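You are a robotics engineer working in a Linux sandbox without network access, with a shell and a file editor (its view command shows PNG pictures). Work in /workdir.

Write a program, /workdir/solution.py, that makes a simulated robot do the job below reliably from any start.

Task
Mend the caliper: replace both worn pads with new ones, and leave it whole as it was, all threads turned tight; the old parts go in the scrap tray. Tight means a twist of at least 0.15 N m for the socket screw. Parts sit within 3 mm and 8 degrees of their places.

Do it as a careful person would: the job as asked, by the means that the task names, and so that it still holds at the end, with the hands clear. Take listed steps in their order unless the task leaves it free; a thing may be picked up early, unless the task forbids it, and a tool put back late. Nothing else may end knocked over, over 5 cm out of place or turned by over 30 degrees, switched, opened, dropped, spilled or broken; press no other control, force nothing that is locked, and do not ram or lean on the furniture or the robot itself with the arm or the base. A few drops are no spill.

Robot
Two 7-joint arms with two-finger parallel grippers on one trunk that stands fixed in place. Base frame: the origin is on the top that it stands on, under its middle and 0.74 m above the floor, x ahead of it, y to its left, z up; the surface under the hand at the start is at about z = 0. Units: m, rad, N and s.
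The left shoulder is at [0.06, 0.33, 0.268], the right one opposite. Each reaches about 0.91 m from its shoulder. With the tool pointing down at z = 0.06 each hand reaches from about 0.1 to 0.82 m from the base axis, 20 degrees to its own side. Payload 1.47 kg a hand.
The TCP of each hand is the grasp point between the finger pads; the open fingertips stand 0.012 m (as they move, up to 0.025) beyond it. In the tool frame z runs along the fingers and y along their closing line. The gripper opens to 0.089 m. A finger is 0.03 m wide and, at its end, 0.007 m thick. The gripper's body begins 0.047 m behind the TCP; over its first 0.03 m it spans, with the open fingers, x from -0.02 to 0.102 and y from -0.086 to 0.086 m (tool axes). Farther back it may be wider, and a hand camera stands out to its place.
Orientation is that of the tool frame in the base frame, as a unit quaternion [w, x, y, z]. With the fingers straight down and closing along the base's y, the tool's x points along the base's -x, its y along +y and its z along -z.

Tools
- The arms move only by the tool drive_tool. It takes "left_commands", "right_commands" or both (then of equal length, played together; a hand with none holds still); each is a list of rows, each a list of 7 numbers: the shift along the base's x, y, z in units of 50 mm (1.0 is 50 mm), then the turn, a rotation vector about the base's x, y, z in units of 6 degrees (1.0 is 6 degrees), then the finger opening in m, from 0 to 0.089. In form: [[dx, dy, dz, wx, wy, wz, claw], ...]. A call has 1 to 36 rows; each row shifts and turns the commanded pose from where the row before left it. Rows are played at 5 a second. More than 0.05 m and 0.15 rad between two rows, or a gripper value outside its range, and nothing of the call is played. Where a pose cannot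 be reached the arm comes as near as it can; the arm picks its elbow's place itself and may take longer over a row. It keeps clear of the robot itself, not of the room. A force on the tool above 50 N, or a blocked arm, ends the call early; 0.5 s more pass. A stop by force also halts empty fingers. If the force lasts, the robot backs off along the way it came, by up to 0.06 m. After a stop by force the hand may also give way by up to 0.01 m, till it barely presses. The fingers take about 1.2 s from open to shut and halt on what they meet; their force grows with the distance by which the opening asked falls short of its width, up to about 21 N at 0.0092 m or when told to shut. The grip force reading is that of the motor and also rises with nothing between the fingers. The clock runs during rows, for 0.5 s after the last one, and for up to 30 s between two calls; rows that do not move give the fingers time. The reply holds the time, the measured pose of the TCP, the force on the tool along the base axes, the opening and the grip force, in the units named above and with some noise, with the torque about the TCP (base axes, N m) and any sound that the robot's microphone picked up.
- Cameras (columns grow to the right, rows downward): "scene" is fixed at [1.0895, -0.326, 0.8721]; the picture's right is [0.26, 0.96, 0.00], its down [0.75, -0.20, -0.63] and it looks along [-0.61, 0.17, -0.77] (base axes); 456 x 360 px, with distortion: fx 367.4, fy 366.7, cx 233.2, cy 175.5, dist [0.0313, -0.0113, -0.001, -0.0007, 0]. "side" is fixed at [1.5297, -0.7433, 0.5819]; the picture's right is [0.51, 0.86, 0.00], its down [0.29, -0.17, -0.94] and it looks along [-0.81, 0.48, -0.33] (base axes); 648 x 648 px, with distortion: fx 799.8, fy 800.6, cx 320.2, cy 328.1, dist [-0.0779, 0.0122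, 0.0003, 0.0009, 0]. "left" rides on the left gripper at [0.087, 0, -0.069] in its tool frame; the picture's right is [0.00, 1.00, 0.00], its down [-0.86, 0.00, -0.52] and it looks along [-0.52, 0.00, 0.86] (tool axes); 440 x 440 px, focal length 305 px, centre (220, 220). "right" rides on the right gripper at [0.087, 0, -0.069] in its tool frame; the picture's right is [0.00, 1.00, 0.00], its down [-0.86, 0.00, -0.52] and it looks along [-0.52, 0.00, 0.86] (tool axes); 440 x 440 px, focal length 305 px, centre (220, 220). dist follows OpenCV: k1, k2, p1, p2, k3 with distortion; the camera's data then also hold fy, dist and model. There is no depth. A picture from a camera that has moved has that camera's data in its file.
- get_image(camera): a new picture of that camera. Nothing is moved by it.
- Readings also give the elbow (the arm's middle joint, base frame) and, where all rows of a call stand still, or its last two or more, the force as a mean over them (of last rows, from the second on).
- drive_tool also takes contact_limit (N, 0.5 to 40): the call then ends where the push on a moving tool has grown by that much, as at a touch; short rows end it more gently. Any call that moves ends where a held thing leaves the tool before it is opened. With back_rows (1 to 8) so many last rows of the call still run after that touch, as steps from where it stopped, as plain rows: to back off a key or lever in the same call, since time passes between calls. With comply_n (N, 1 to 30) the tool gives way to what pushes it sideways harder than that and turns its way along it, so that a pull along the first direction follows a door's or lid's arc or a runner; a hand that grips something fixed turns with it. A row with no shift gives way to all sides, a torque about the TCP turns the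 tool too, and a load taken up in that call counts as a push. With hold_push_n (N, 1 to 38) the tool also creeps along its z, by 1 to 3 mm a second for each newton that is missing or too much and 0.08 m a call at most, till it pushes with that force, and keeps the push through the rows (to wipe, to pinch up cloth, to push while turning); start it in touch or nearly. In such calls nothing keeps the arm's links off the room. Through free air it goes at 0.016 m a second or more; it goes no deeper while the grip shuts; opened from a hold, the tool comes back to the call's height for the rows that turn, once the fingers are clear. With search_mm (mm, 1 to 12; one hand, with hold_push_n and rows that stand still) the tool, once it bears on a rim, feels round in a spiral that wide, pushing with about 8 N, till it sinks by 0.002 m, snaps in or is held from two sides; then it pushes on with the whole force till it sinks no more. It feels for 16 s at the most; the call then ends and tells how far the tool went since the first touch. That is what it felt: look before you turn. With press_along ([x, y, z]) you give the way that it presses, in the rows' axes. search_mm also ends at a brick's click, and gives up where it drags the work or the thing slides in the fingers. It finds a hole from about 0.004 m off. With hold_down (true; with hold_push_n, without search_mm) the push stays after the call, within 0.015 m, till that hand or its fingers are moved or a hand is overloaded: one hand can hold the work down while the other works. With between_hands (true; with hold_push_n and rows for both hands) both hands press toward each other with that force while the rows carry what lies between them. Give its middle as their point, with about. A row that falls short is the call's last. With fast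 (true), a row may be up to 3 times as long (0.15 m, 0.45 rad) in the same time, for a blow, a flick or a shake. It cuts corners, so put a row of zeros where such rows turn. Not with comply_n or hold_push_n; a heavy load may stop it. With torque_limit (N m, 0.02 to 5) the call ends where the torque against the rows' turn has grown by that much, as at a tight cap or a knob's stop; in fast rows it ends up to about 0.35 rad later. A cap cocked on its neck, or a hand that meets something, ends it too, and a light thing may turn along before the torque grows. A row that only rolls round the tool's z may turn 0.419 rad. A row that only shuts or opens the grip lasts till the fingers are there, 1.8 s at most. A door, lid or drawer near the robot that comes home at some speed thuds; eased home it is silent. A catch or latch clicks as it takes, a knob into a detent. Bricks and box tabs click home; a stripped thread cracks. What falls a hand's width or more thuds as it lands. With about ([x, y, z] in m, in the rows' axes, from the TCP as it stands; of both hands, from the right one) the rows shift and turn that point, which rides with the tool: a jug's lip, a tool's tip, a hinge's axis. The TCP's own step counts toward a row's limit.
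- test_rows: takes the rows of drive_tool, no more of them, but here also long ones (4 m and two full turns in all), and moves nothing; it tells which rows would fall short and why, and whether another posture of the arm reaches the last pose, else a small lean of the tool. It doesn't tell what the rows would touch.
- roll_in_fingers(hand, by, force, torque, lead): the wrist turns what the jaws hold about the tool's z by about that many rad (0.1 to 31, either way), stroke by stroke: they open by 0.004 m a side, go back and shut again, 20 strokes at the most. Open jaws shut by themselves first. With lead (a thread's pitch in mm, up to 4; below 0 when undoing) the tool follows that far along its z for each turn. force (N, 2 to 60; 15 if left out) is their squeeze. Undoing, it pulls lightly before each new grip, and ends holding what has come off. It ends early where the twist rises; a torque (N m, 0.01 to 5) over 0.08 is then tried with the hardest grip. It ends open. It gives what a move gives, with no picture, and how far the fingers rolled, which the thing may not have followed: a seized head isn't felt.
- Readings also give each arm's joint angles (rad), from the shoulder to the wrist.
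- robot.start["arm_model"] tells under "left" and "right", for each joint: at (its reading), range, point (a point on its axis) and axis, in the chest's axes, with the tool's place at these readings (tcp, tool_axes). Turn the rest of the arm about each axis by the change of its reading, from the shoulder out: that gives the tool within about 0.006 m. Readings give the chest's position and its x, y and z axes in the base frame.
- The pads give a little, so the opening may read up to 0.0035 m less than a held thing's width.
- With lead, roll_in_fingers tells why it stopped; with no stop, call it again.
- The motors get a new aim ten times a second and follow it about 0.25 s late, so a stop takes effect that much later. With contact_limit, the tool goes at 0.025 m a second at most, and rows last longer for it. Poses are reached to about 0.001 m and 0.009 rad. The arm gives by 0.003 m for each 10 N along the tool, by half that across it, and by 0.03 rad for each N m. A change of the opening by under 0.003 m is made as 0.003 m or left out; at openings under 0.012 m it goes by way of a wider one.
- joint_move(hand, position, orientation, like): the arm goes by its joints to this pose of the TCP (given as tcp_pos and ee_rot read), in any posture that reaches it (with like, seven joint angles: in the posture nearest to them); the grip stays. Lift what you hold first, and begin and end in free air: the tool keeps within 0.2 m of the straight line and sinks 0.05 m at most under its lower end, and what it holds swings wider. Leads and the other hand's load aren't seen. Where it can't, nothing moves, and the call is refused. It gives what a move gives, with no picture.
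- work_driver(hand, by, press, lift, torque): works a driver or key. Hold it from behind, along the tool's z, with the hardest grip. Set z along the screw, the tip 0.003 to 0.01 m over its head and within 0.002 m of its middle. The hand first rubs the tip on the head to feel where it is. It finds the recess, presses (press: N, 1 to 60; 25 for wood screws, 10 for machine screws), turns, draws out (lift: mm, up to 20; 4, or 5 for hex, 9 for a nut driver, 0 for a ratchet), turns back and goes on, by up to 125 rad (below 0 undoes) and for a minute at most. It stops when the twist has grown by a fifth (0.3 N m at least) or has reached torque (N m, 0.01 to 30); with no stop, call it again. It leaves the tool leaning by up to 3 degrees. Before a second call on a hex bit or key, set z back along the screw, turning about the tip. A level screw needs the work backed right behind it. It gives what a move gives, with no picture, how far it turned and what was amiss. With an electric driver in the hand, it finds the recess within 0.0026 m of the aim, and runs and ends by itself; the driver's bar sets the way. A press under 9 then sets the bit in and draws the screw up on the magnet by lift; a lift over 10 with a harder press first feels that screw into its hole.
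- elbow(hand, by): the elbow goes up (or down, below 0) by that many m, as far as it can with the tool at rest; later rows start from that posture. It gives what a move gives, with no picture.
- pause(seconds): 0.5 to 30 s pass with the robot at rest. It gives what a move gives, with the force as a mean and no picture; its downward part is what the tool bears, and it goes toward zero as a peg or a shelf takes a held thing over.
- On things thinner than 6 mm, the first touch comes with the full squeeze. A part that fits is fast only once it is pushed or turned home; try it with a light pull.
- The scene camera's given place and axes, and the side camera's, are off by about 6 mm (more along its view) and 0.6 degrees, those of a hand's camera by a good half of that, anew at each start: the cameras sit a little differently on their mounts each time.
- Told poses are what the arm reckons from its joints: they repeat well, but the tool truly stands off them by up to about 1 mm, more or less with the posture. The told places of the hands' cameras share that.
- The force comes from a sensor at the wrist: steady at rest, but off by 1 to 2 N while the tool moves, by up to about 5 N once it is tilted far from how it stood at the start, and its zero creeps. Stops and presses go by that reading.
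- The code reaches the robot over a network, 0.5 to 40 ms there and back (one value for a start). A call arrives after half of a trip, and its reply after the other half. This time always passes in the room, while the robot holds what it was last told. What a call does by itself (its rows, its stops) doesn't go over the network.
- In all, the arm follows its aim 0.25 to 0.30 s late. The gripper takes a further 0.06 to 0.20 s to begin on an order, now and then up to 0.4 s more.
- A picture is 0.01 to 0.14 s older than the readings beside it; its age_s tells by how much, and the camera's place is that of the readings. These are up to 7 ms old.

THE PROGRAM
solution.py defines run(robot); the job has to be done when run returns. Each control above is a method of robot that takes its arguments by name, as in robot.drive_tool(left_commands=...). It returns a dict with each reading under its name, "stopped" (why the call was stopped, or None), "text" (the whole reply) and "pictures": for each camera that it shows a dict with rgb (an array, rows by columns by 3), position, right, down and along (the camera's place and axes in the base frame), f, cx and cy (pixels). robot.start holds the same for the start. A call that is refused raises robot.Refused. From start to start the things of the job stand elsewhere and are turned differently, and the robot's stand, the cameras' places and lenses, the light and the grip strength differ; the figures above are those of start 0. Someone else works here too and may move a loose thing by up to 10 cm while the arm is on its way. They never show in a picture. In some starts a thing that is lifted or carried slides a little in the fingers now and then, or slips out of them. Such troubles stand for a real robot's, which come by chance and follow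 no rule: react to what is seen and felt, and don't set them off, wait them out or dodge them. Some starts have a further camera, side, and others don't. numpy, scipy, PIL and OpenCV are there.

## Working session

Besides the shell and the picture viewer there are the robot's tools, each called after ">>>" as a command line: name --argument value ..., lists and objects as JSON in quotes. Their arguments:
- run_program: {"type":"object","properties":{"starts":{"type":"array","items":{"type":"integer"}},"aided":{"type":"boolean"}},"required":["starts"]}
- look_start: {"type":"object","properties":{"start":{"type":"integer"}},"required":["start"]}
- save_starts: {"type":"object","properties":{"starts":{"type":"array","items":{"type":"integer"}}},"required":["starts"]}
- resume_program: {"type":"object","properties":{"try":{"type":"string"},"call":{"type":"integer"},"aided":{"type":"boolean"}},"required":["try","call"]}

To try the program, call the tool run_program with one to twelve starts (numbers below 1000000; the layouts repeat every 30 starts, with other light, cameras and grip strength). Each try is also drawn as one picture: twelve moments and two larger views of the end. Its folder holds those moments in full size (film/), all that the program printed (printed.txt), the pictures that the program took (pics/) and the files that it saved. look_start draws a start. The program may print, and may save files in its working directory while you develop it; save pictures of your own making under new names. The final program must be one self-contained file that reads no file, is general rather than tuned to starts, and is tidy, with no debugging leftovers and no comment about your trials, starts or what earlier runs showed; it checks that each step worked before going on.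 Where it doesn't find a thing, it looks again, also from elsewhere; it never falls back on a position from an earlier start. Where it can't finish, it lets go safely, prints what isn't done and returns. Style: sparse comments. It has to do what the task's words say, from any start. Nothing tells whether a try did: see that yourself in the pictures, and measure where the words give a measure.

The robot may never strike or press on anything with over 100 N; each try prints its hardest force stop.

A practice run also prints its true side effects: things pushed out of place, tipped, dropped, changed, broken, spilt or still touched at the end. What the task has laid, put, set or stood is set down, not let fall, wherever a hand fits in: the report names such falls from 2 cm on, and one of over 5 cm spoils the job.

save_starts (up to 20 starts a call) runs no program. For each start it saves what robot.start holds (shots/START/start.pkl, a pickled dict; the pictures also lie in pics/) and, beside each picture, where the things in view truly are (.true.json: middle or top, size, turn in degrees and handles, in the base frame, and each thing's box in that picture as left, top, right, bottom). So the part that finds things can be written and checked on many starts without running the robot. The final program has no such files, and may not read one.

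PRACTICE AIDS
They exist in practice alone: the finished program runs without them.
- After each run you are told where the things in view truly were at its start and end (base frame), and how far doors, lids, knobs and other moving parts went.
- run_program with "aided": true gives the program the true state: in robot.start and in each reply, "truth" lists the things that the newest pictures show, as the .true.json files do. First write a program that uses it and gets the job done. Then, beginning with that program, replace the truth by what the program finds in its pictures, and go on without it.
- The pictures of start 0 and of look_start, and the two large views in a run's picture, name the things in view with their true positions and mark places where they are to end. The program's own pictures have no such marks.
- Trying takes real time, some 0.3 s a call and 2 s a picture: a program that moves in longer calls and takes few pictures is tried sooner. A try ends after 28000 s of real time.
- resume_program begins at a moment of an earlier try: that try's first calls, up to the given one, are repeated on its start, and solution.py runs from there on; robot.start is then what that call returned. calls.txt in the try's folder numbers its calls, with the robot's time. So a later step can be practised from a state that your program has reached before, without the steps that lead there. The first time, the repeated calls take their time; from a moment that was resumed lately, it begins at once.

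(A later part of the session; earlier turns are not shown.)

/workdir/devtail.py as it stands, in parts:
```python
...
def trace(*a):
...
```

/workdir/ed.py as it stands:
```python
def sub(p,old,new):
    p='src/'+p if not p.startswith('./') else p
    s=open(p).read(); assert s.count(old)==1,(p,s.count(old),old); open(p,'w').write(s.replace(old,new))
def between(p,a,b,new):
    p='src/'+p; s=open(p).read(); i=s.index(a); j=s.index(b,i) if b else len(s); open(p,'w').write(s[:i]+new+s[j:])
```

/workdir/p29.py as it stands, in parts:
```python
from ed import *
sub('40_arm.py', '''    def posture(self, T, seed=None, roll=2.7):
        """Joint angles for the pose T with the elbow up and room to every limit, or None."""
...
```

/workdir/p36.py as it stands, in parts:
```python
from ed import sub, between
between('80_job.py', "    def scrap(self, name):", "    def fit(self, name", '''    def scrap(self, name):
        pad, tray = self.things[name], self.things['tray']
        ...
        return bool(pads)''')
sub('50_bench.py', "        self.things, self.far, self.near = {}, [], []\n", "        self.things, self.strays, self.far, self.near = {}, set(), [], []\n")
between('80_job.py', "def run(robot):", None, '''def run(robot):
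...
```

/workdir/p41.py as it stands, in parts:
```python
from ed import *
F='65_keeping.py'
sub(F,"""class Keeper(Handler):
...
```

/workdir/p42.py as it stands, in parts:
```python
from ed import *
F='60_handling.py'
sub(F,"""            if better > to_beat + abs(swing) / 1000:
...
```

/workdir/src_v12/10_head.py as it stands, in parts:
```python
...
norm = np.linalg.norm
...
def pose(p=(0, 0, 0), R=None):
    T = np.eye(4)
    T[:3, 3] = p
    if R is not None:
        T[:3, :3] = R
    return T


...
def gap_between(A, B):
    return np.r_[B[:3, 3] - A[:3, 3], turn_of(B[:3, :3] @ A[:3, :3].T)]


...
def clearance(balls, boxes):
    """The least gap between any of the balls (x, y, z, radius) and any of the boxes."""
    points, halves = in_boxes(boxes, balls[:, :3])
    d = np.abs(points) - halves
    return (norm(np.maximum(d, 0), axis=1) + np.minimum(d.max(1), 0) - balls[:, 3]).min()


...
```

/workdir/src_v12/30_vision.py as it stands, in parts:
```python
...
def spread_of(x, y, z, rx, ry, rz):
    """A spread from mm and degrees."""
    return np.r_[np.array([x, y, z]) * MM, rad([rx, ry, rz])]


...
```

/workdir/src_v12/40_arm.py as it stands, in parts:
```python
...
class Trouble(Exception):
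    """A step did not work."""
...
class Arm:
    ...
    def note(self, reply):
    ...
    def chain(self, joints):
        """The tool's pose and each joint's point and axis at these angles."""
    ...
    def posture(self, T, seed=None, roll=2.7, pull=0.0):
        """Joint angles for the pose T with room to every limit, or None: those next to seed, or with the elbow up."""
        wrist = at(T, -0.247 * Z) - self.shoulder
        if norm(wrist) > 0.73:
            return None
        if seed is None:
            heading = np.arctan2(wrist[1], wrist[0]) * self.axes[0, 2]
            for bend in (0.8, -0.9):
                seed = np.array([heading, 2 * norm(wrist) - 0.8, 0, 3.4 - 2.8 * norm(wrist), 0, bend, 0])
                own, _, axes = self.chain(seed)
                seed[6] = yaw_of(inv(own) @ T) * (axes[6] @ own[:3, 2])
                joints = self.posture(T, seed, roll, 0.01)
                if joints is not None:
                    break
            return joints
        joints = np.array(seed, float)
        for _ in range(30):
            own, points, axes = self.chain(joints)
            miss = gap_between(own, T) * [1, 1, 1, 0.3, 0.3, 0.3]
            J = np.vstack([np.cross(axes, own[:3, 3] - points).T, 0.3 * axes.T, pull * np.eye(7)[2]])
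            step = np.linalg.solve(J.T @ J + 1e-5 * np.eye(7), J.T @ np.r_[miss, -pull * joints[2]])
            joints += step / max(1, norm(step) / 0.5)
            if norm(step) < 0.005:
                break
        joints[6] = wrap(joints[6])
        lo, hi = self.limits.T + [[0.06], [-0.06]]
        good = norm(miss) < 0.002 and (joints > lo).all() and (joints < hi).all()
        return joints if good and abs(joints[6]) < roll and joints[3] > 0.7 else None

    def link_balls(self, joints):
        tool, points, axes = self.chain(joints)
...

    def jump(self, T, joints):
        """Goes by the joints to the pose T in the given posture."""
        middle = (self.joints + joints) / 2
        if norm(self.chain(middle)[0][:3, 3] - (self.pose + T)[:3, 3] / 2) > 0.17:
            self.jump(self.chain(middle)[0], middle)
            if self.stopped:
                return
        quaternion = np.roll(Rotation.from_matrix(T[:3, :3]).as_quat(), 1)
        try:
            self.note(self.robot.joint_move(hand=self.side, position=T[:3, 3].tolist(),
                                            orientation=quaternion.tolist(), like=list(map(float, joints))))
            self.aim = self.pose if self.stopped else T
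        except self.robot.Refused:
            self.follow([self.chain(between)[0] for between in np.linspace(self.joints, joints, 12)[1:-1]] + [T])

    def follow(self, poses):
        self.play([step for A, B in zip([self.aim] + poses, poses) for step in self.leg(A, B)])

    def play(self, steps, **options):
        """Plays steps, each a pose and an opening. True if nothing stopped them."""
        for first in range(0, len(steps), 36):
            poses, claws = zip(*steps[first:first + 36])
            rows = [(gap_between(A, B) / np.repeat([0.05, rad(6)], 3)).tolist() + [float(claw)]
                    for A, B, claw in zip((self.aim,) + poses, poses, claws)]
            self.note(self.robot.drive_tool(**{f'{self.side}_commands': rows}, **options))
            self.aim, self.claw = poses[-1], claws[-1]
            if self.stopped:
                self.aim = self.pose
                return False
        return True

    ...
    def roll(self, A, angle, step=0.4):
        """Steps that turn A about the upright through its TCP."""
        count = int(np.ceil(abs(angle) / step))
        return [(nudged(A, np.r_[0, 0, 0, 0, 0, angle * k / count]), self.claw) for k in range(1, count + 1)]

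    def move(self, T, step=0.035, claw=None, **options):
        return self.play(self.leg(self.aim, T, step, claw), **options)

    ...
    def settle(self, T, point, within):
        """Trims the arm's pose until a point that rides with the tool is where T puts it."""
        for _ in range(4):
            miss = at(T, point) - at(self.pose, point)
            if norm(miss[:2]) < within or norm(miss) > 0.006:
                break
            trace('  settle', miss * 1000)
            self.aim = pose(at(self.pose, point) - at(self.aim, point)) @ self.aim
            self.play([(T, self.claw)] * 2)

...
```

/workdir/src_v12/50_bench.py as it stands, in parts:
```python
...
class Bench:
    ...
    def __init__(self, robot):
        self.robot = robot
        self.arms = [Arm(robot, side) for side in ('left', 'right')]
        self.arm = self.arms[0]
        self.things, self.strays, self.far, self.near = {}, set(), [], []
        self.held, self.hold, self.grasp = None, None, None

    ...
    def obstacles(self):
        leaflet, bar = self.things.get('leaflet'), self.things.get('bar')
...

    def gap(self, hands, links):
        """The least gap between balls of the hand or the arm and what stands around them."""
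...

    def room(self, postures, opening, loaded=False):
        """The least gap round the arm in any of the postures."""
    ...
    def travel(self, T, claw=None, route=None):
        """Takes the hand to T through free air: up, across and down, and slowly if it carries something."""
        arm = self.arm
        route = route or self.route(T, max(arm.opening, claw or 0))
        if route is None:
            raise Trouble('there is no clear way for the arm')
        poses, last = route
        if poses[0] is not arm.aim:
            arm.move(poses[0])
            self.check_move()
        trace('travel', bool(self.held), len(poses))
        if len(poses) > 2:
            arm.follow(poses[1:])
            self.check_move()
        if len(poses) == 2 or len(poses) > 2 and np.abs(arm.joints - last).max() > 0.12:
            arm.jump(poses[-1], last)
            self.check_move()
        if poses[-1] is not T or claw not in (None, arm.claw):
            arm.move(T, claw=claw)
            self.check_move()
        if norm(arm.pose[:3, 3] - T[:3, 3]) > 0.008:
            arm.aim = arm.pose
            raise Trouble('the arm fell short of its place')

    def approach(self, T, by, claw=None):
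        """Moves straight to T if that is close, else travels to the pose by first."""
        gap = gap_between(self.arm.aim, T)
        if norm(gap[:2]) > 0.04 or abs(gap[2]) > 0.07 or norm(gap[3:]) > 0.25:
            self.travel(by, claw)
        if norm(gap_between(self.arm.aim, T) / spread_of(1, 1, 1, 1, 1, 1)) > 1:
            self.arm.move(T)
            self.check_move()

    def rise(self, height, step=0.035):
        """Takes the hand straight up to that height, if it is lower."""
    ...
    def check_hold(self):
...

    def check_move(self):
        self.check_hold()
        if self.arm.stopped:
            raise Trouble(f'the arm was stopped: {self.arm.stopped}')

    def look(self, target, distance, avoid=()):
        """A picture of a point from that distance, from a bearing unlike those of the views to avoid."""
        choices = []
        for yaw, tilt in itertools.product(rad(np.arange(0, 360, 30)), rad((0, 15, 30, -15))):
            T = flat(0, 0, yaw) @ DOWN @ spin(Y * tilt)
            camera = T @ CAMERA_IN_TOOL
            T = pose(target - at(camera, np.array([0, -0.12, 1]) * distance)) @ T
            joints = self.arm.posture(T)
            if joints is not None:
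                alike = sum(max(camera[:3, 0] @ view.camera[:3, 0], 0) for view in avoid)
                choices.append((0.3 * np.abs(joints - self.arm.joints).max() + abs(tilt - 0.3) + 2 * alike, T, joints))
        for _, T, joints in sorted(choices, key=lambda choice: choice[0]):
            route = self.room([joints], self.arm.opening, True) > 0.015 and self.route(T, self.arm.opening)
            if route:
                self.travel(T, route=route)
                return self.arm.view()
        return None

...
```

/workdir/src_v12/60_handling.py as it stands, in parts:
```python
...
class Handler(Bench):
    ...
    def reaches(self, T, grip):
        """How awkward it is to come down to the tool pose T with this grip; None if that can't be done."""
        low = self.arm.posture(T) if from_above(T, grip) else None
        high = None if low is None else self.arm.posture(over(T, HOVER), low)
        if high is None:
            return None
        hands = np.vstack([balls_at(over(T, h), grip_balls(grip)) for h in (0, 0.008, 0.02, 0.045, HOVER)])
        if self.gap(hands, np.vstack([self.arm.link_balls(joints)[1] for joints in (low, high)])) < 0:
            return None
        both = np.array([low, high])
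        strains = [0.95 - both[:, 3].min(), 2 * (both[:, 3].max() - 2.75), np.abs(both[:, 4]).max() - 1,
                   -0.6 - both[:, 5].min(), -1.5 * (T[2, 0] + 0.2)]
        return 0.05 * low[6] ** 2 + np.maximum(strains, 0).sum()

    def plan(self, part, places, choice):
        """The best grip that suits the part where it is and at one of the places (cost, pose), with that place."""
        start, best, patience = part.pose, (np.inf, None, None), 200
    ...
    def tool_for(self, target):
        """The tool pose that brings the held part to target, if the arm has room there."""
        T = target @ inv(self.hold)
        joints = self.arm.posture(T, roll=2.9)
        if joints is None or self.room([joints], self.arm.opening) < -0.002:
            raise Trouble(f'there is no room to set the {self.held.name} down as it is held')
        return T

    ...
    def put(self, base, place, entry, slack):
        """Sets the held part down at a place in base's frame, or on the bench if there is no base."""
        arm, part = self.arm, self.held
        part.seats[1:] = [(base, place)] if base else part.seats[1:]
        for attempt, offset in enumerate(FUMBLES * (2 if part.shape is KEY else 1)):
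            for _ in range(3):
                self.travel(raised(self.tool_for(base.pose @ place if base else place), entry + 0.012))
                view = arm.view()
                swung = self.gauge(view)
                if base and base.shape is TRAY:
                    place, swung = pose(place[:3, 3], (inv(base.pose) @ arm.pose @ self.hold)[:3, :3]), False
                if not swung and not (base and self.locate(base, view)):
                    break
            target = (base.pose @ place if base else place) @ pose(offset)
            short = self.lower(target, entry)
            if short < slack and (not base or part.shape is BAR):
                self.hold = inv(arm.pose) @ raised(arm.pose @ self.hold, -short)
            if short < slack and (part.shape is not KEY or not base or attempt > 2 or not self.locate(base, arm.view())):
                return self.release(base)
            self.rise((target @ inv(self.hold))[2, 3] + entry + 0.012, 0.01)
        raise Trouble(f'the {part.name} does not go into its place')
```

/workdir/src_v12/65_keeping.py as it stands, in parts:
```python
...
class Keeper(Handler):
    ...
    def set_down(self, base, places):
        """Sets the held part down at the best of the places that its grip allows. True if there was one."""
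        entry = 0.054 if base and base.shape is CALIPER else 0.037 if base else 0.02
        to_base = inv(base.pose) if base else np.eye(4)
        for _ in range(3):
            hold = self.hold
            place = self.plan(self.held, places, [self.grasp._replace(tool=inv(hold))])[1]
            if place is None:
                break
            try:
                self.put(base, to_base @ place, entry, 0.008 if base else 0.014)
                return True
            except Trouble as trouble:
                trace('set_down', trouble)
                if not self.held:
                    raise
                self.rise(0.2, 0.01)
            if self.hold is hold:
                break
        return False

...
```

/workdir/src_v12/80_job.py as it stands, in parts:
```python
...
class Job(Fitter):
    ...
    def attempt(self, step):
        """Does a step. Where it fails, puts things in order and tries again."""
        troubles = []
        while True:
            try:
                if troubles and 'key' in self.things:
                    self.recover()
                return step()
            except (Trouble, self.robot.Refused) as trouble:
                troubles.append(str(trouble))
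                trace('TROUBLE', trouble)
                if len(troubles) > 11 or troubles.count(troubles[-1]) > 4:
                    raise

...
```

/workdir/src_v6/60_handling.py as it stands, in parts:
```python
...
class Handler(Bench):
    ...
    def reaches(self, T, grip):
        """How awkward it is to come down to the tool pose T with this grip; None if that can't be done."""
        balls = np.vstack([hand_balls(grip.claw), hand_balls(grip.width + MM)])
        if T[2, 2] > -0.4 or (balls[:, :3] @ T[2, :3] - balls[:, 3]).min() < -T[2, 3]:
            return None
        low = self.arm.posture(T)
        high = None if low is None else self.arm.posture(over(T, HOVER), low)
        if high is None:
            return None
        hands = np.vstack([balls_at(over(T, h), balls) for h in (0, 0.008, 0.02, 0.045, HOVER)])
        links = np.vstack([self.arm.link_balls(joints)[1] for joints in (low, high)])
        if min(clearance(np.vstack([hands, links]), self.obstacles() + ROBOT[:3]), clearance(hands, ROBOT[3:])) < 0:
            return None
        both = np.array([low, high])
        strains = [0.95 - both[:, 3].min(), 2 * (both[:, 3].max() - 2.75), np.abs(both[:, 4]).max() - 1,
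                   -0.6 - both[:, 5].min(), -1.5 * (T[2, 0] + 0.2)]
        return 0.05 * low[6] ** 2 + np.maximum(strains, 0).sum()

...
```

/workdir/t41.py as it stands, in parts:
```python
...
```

```bash
cd /workdir && cat > p43.py <<'E'
from ed import *
F='40_arm.py'
between(F,"    def jump(self, T, joints):","    def follow(self",'''    def jump(self, T, joints, splits=3):
        """Goes by the joints to the pose T in the given posture; in two halves if that swings wide or is refused."""
        middle = (self.joints + joints) / 2
        halfway = self.chain(middle)[0]
        if not splits or norm(halfway[:3, 3] - (self.pose + T)[:3, 3] / 2) < 0.17:
            quaternion = np.roll(Rotation.from_matrix(T[:3, :3]).as_quat(), 1)
            with suppress(self.robot.Refused):
                self.note(self.robot.joint_move(hand=self.side, position=T[:3, 3].tolist(),
                                                orientation=quaternion.tolist(), like=list(map(float, joints))))
                self.aim = self.pose if self.stopped else T
                return
            trace('refused', splits, self.joints, joints)
        if not splits:
            return self.follow([self.chain(between)[0] for between in np.linspace(self.joints, joints, 6)[1:-1]] + [T])
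        self.jump(halfway, middle, splits - 1)
        if not self.stopped:
            self.jump(T, joints, splits - 1)

''')
sub(F,"""            self.note(self.robot.drive_tool(**{f'{self.side}_commands': rows}, **options))
            self.aim, self.claw = poses[-1], claws[-1]
            if self.stopped:
""","""            reply = self.note(self.robot.drive_tool(**{f'{self.side}_commands': rows}, **options))
            self.aim, self.claw = poses[-1], claws[-1]
            if self.stopped or 'out of reach' in reply['text']:
""")
sub(F,"""        good = norm(miss) < 0.002 and (joints > lo).all() and (joints < hi).all()
        return joints if good and abs(joints[6]) < roll and joints[3] > 0.7 else None
""","""        good = norm(miss) < 0.002 and (joints > lo).all() and (joints < hi).all()
        at_base = norm((points[4] - self.shoulder)[:2]) < 0.125 and points[4, 2] < self.shoulder[2]
        return joints if good and not at_base and abs(joints[6]) < roll and joints[3] > 0.7 else None
""")
F='50_bench.py'
sub(F,"""        self.things, self.strays, self.far, self.near = {}, set(), [], []
""","""        self.things, self.strays, self.far, self.near, self.shunned = {}, set(), [], [], []
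""")
sub(F,"""        if route is None:
            raise Trouble('there is no clear way for the arm')
""","""        if route is None:
            self.shun(T, 'there is no clear way for the arm')
""")
sub(F,"""            arm.jump(poses[-1], last)
            self.check_move()
        if poses[-1] is not T or claw not in (None, arm.claw):
            arm.move(T, claw=claw)
            self.check_move()
        if norm(arm.pose[:3, 3] - T[:3, 3]) > 0.008:
            arm.aim = arm.pose
            raise Trouble('the arm fell short of its place')
""","""            arm.jump(poses[-1], last)
            self.check_move()
        if len(poses) > 1 and np.abs(arm.joints - last).max() > 0.12:
            goal = arm.posture(T, arm.joints, 3.05)
            trace('other posture', arm.joints, last, goal)
            if goal is None or self.room([goal], arm.opening) < -0.004:
                self.shun(T, 'the arm has come into an awkward posture')
        if not np.allclose(arm.aim, T) or claw not in (None, arm.claw):
            arm.move(T, claw=claw)
        self.check_move(T)
""")
sub(F,"""            self.arm.move(T)
            self.check_move()

    def rise""","""            self.arm.move(T)
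            self.check_move(T)

    def rise""")
sub(F,"""    def check_move(self):
        self.check_hold()
        if self.arm.stopped:
            raise Trouble(f'the arm was stopped: {self.arm.stopped}')
""","""    def check_move(self, goal=None):
        arm = self.arm
        self.check_hold()
        if arm.stopped:
            self.shun(arm.pose if goal is None else goal, f'the arm was stopped: {arm.stopped}')
        if goal is not None and norm((arm.pose - goal)[:3, 3]) > 0.008:
            arm.aim = arm.pose
            self.shun(goal, 'the arm fell short of its place')

    def shun(self, T, reason):
        \"\"\"Gives up on a tool pose, so that the next plans prefer others.\"\"\"
        self.shunned.append(T)
        raise Trouble(reason)

    def dislike(self, T):
        return 2 * sum(norm(gap_between(other, T) / spread_of(100, 100, 200, 25, 25, 25)) < 1 for other in self.shunned)
""")
sub(F,"""                choices.append((0.3 * np.abs(joints - self.arm.joints).max() + abs(tilt - 0.3) + 2 * alike, T, joints))
""","""                effort = 0.3 * np.abs(joints - self.arm.joints).max() + abs(tilt - 0.3) + self.dislike(T)
                choices.append((effort + 2 * alike, T, joints))
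""")
F='60_handling.py'
sub(F,"""        if self.gap(hands, np.vstack([self.arm.link_balls(joints)[1] for joints in (low, high)])) < 0:
            return None
""","""        links = np.vstack([self.arm.link_balls(joints)[1] for joints in (low, high)])
        if self.gap(hands, links) < 0:
            return None
""")
sub(F,"""                   -0.6 - both[:, 5].min(), -1.5 * (T[2, 0] + 0.2)]
        return 0.05 * low[6] ** 2 + np.maximum(strains, 0).sum()
""","""                   -0.6 - both[:, 5].min(), -1.5 * (T[2, 0] + 0.2)]
        if T[2, 2] > -0.8:
            strains.append(25 * (0.04 - clearance(links, self.obstacles())))
        return 0.05 * low[6] ** 2 + np.maximum(strains, 0).sum() + self.dislike(T)
""")
sub(F,"""            raise Trouble(f'there is no room to set the {self.held.name} down as it is held')
""","""            self.shun(T, f'there is no room to set the {self.held.name} down as it is held')
""")
F='65_keeping.py'
sub(F,"""        for _ in range(3):
            hold = self.hold
""","""        for _ in range(4):
            hold, shunned = self.hold, len(self.shunned)
""")
sub(F,"""            if self.hold is hold:
                break
""","""            if self.hold is hold and len(self.shunned) == shunned:
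                break
""")
sub('80_job.py',"""        troubles = []
        while True:
""","""        troubles, self.shunned = [], []
        while True:
""")
E
python3 p43.py; grep -n "jump(\|\.roll(\|\.rest(" src/*.py; sed -n '/def find_caliper/,$p' src/50_bench.py; python3 t50.py | tail -16 | head -2
```

```text
src/40_arm.py:71:        self.pose = pose(reading('tcp_pos'), Rotation.from_quat(np.roll(reading('ee_rot'), -1)).as_matrix())
src/40_arm.py:128:    def jump(self, T, joints, splits=3):
src/40_arm.py:133:            quaternion = np.roll(Rotation.from_matrix(T[:3, :3]).as_quat(), 1)
src/40_arm.py:142:        self.jump(halfway, middle, splits - 1)
src/40_arm.py:144:            self.jump(T, joints, splits - 1)
src/50_bench.py:141:            arm.jump(poses[-1], last)
src/50_bench.py:289:            self.arm.jump(T, self.arm.posture(T))
src/50_bench.py:303:                steps = arm.roll(arm.aim, gap_between(arm.aim, T)[5])
    def find_caliper(self):
        """Finds the caliper, picks the arm for it and parks the other one."""
        self.far = [View(picture) for picture in self.robot.start['pictures'].values()]
        for self.arm in self.arms:
            self.rise(0.42)
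        score, T = self.guesses('caliper', self.far)[0]
        if score < 0.55:
            for self.arm in self.arms:
                self.far += filter(None, [self.look(np.array([0.45, self.arm.shoulder[1] * 0.8, 0]), 0.55)])
                self.park()
            self.far += self.fixed_views()
            score, T = self.guesses('caliper', self.far)[0]
        if score < 0.4:
            raise Trouble('the caliper is not to be seen')
        self.add('caliper', CALIPER, T)
        self.arm, worker = sorted(self.arms, key=lambda arm: -norm(arm.shoulder - T[:3, 3]))
        self.park()
        self.arm = worker

    def overviews(self):
        """Yields the sets of views to search in: first those at hand, then more from round the caliper."""
        for k, (x, y) in enumerate(((0, 0), (0.27, 0), (-0.27, 0), (0, 0.27), (0, -0.27), (0.3, 0.25), (-0.3, -0.25))):
            if k >= len(self.near):
                self.near.append(self.look(at(self.things['caliper'].pose, (x, y, 0)), 0.55, [*filter(None, self.near)]))
                self.far += self.fixed_views() if k == 0 else []
            if k == len(self.near) - 1:
                yield [*filter(None, self.near)]
                yield [*filter(None, self.near)] + self.far

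    def find_leaflet(self):
        for views in self.overviews():
            score, T = self.guesses('leaflet', views)[0]
            trace('leaflet', len(views), score, T[:2, 3], np.degrees(yaw_of(T)))
            if score > 0.6:
                return self.add('leaflet', LEAFLET, T)
        raise Trouble('the leaflet is not to be seen')

    def find(self, name):
        """Tries the likely places of a thing, each with a look from close by."""
        shape, tried = FIRST_LOOKS[name][0], []
        for views in self.overviews():
            for score, T in self.guesses(name, views):
                if score < 0.5 or any(norm(T[:3, 3] - other) < 0.05 for other in tried):
                    continue
                tried.append(T[:3, 3])
                view = self.look(T[:3, 3], 0.33)
                if view:
                    _, T = search(shape, yawed(T, np.arange(0, 360, 10)), [view], 0.06, self.boxes())
                    ways = [search(shape, [way], [view], 0.024, self.boxes())[1] for way in yawed(T, (0, 180))]
                    fits = [sight(shape, way, view, STANDING, self.boxes()) for way in ways]
                    T, share = max(fits, key=lambda fit: fit[1])
                    trace('find', name, len(views), score, tried[-1], [round(float(f[1]), 2) for f in fits], T[:2, 3], np.degrees(yaw_of(T)))
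                    if share > 0.55:
                        return self.add(name, shape, T)
        raise Trouble(f'the {name} is not to be seen')

    def park(self):
        side = np.sign(self.arm.shoulder[1])
        T = flat(0.2, side * 0.64, np.pi + side * 1.15, 0.45) @ DOWN
        if norm(self.arm.pose[:3, 3] - T[:3, 3]) > 0.2:
            self.arm.jump(T, self.arm.posture(T))
            self.check_move()

    def calibrate(self):
        """Finds how the hand camera sits on its mount, from views of the caliper all round."""
        caliper, arm = self.things['caliper'], self.arm
        heading = np.arctan2(*(caliper.pose[:3, 3] - arm.shoulder)[1::-1])
        for height in (0.24, 0.22):
            way = 1 if arm.joints[6] * arm.axes[6, 2] > 0 else -1
            poses = [pose(caliper.pose[:3, 3]) @ flat(0, 0, heading) @ flat(0, y, np.pi + way * angle, height) @ DOWN
                     for y, angle in ((-0.04, 2.1), (0.04, 0.7), (-0.04, -0.7), (0.04, -2.1))]
            self.travel(poses[0])
            views = [arm.view()]
            for T in poses[1:]:
                steps = arm.roll(arm.aim, gap_between(arm.aim, T)[5])
                arm.play(steps + arm.leg(steps[-1][0], T) + [(T, arm.claw)])
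                self.check_move()
                views.append(arm.view())
            result = mount_from(FIRST_LOOKS['caliper'][0], caliper.pose, views)
            if result:
                arm.mount, caliper.pose = result
                return
        raise Trouble('the hand camera could not be gauged')Traceback (most recent call last):
  File "/workdir/t50.py", line 7, in <module>
    T=key.pose@g.tool; e=job.reaches(T,g)
                         ~~~~~~~~~~~^^^^^
  File "<string>", line 1149, in reaches
  File "<string>", line 919, in dislike
AttributeError: 'Job' object has no attribute 'shunned'
```

```bash
cd /workdir && ls && cat off.py && cat p43.py | head -300
```

```text
P0.pkl
base0.py
base1.py
build.py
dev.py
devtail.py
e1.py
e10.py
e11.py
e12.py
e13.py
e14.py
e2.py
e3.py
e4.py
e5.py
e6.py
e7.py
e8.py
e9.py
e_tmp.py
ed.py
final_v1.py
final_v2.py
g1.py
g2.py
g3.py
g4.py
g5.py
g6.py
geo.py
lg.sh
lib.py
m1.txt
m2.txt
mc.py
mc_1.pkl
mc_2.pkl
mc_gen.py
mcs.sh
mk.sh
mock.py
mont.py
o1.txt
o2.txt
off.py
p1.py
p10.py
p11.py
p12.py
p13.py
p14.py
p15.py
p16.py
p17.py
p18.py
p19.py
p2.py
p20.py
p21.py
p22.py
p23.py
p24.py
p25.py
p26.py
p27.py
p28.py
p29.py
p3.py
p30.py
p31.py
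p32.py
p33.py
p34.py
p35.py
p36.py
p37.py
p38.py
p39.py
p4.py
p40.py
p41.py
p42.py
p43.py
p5.py
p6.py
p7.py
p8.py
p9.py
pic.py
pics
rg.sh
runs
shots
solution.py
src
src_v1
src_v10
src_v11
src_v12
src_v2
src_v3
src_v4
src_v5
src_v6
src_v7
src_v8
src_v9
st.py
start0
summ.py
t1.py
t10.py
t11.py
t12.py
t13.py
t14.py
t15.py
t16.py
t17.py
t18.py
t19.py
t2.py
t20.py
t21.py
t22.py
t23.py
t24.py
t25.py
t26.py
t3.py
t30.py
t31.py
t32.py
t33.py
t34.py
t35.py
t36.py
t37.py
t38.py
t39.py
t4.py
t40.py
t41.py
t42.py
t43.py
t44.py
t45.py
t46.py
t47.py
t48.py
t49.py
t5.py
t50.py
t51.py
t6.py
t7.py
t8.py
t9.py
th.sh
v
x1.py
from t41 import *
import t30
t30.trace=lambda *a:None
np.set_printoptions(precision=2,suppress=True,linewidth=200)
def full(run,n):
    job=offline(run,n); st=pickle.load(open(f'runs/{run}/state_{n:03d}.pkl','rb'))
    s=pickle.load(open(sorted(glob.glob('shots/*/start.pkl'))[0],'rb')); s=dict(s); s['arm_model']=st['start']['arm_model']
    class R: start=s; Refused=Exception
    job.robot=R; job.arms=[Arm(R,k) for k in ('left','right')]; a=job.arm=[a for a in job.arms if a.side==st['side']][0]
    a.mount,a.home,a.claw,a.aim=st['mount'],st['home'],st['claw'],st['aim']; a.pose=a.aim; a.joints=a.posture(a.aim,roll=3); job.strays=set(); job.hold=job.grasp=None
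    return job
from ed import *
F='40_arm.py'
between(F,"    def jump(self, T, joints):","    def follow(self",'''    def jump(self, T, joints, splits=3):
        """Goes by the joints to the pose T in the given posture; in two halves if that swings wide or is refused."""
        middle = (self.joints + joints) / 2
        halfway = self.chain(middle)[0]
        if not splits or norm(halfway[:3, 3] - (self.pose + T)[:3, 3] / 2) < 0.17:
            quaternion = np.roll(Rotation.from_matrix(T[:3, :3]).as_quat(), 1)
            with suppress(self.robot.Refused):
                self.note(self.robot.joint_move(hand=self.side, position=T[:3, 3].tolist(),
                                                orientation=quaternion.tolist(), like=list(map(float, joints))))
                self.aim = self.pose if self.stopped else T
                return
            trace('refused', splits, self.joints, joints)
        if not splits:
            return self.follow([self.chain(between)[0] for between in np.linspace(self.joints, joints, 6)[1:-1]] + [T])
        self.jump(halfway, middle, splits - 1)
        if not self.stopped:
            self.jump(T, joints, splits - 1)

''')
sub(F,"""            self.note(self.robot.drive_tool(**{f'{self.side}_commands': rows}, **options))
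            self.aim, self.claw = poses[-1], claws[-1]
            if self.stopped:
""","""            reply = self.note(self.robot.drive_tool(**{f'{self.side}_commands': rows}, **options))
            self.aim, self.claw = poses[-1], claws[-1]
            if self.stopped or 'out of reach' in reply['text']:
""")
sub(F,"""        good = norm(miss) < 0.002 and (joints > lo).all() and (joints < hi).all()
        return joints if good and abs(joints[6]) < roll and joints[3] > 0.7 else None
""","""        good = norm(miss) < 0.002 and (joints > lo).all() and (joints < hi).all()
        at_base = norm((points[4] - self.shoulder)[:2]) < 0.125 and points[4, 2] < self.shoulder[2]
        return joints if good and not at_base and abs(joints[6]) < roll and joints[3] > 0.7 else None
""")
F='50_bench.py'
sub(F,"""        self.things, self.strays, self.far, self.near = {}, set(), [], []
""","""        self.things, self.strays, self.far, self.near, self.shunned = {}, set(), [], [], []
""")
sub(F,"""        if route is None:
            raise Trouble('there is no clear way for the arm')
""","""        if route is None:
            self.shun(T, 'there is no clear way for the arm')
""")
sub(F,"""            arm.jump(poses[-1], last)
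            self.check_move()
        if poses[-1] is not T or claw not in (None, arm.claw):
            arm.move(T, claw=claw)
            self.check_move()
        if norm(arm.pose[:3, 3] - T[:3, 3]) > 0.008:
            arm.aim = arm.pose
            raise Trouble('the arm fell short of its place')
""","""            arm.jump(poses[-1], last)
            self.check_move()
        if len(poses) > 1 and np.abs(arm.joints - last).max() > 0.12:
            goal = arm.posture(T, arm.joints, 3.05)
            trace('other posture', arm.joints, last, goal)
            if goal is None or self.room([goal], arm.opening) < -0.004:
                self.shun(T, 'the arm has come into an awkward posture')
        if not np.allclose(arm.aim, T) or claw not in (None, arm.claw):
            arm.move(T, claw=claw)
        self.check_move(T)
""")
sub(F,"""            self.arm.move(T)
            self.check_move()

    def rise""","""            self.arm.move(T)
            self.check_move(T)

    def rise""")
sub(F,"""    def check_move(self):
        self.check_hold()
        if self.arm.stopped:
            raise Trouble(f'the arm was stopped: {self.arm.stopped}')
""","""    def check_move(self, goal=None):
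        arm = self.arm
        self.check_hold()
        if arm.stopped:
            self.shun(arm.pose if goal is None else goal, f'the arm was stopped: {arm.stopped}')
        if goal is not None and norm((arm.pose - goal)[:3, 3]) > 0.008:
            arm.aim = arm.pose
            self.shun(goal, 'the arm fell short of its place')

    def shun(self, T, reason):
        \"\"\"Gives up on a tool pose, so that the next plans prefer others.\"\"\"
        self.shunned.append(T)
        raise Trouble(reason)

    def dislike(self, T):
        return 2 * sum(norm(gap_between(other, T) / spread_of(100, 100, 200, 25, 25, 25)) < 1 for other in self.shunned)
""")
sub(F,"""                choices.append((0.3 * np.abs(joints - self.arm.joints).max() + abs(tilt - 0.3) + 2 * alike, T, joints))
""","""                effort = 0.3 * np.abs(joints - self.arm.joints).max() + abs(tilt - 0.3) + self.dislike(T)
                choices.append((effort + 2 * alike, T, joints))
""")
F='60_handling.py'
sub(F,"""        if self.gap(hands, np.vstack([self.arm.link_balls(joints)[1] for joints in (low, high)])) < 0:
            return None
""","""        links = np.vstack([self.arm.link_balls(joints)[1] for joints in (low, high)])
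        if self.gap(hands, links) < 0:
            return None
""")
sub(F,"""                   -0.6 - both[:, 5].min(), -1.5 * (T[2, 0] + 0.2)]
        return 0.05 * low[6] ** 2 + np.maximum(strains, 0).sum()
""","""                   -0.6 - both[:, 5].min(), -1.5 * (T[2, 0] + 0.2)]
        if T[2, 2] > -0.8:
            strains.append(25 * (0.04 - clearance(links, self.obstacles())))
        return 0.05 * low[6] ** 2 + np.maximum(strains, 0).sum() + self.dislike(T)
""")
sub(F,"""            raise Trouble(f'there is no room to set the {self.held.name} down as it is held')
""","""            self.shun(T, f'there is no room to set the {self.held.name} down as it is held')
""")
F='65_keeping.py'
sub(F,"""        for _ in range(3):
            hold = self.hold
""","""        for _ in range(4):
            hold, shunned = self.hold, len(self.shunned)
""")
sub(F,"""            if self.hold is hold:
                break
""","""            if self.hold is hold and len(self.shunned) == shunned:
                break
""")
sub('80_job.py',"""        troubles = []
        while True:
""","""        troubles, self.shunned = [], []
        while True:
""")
```

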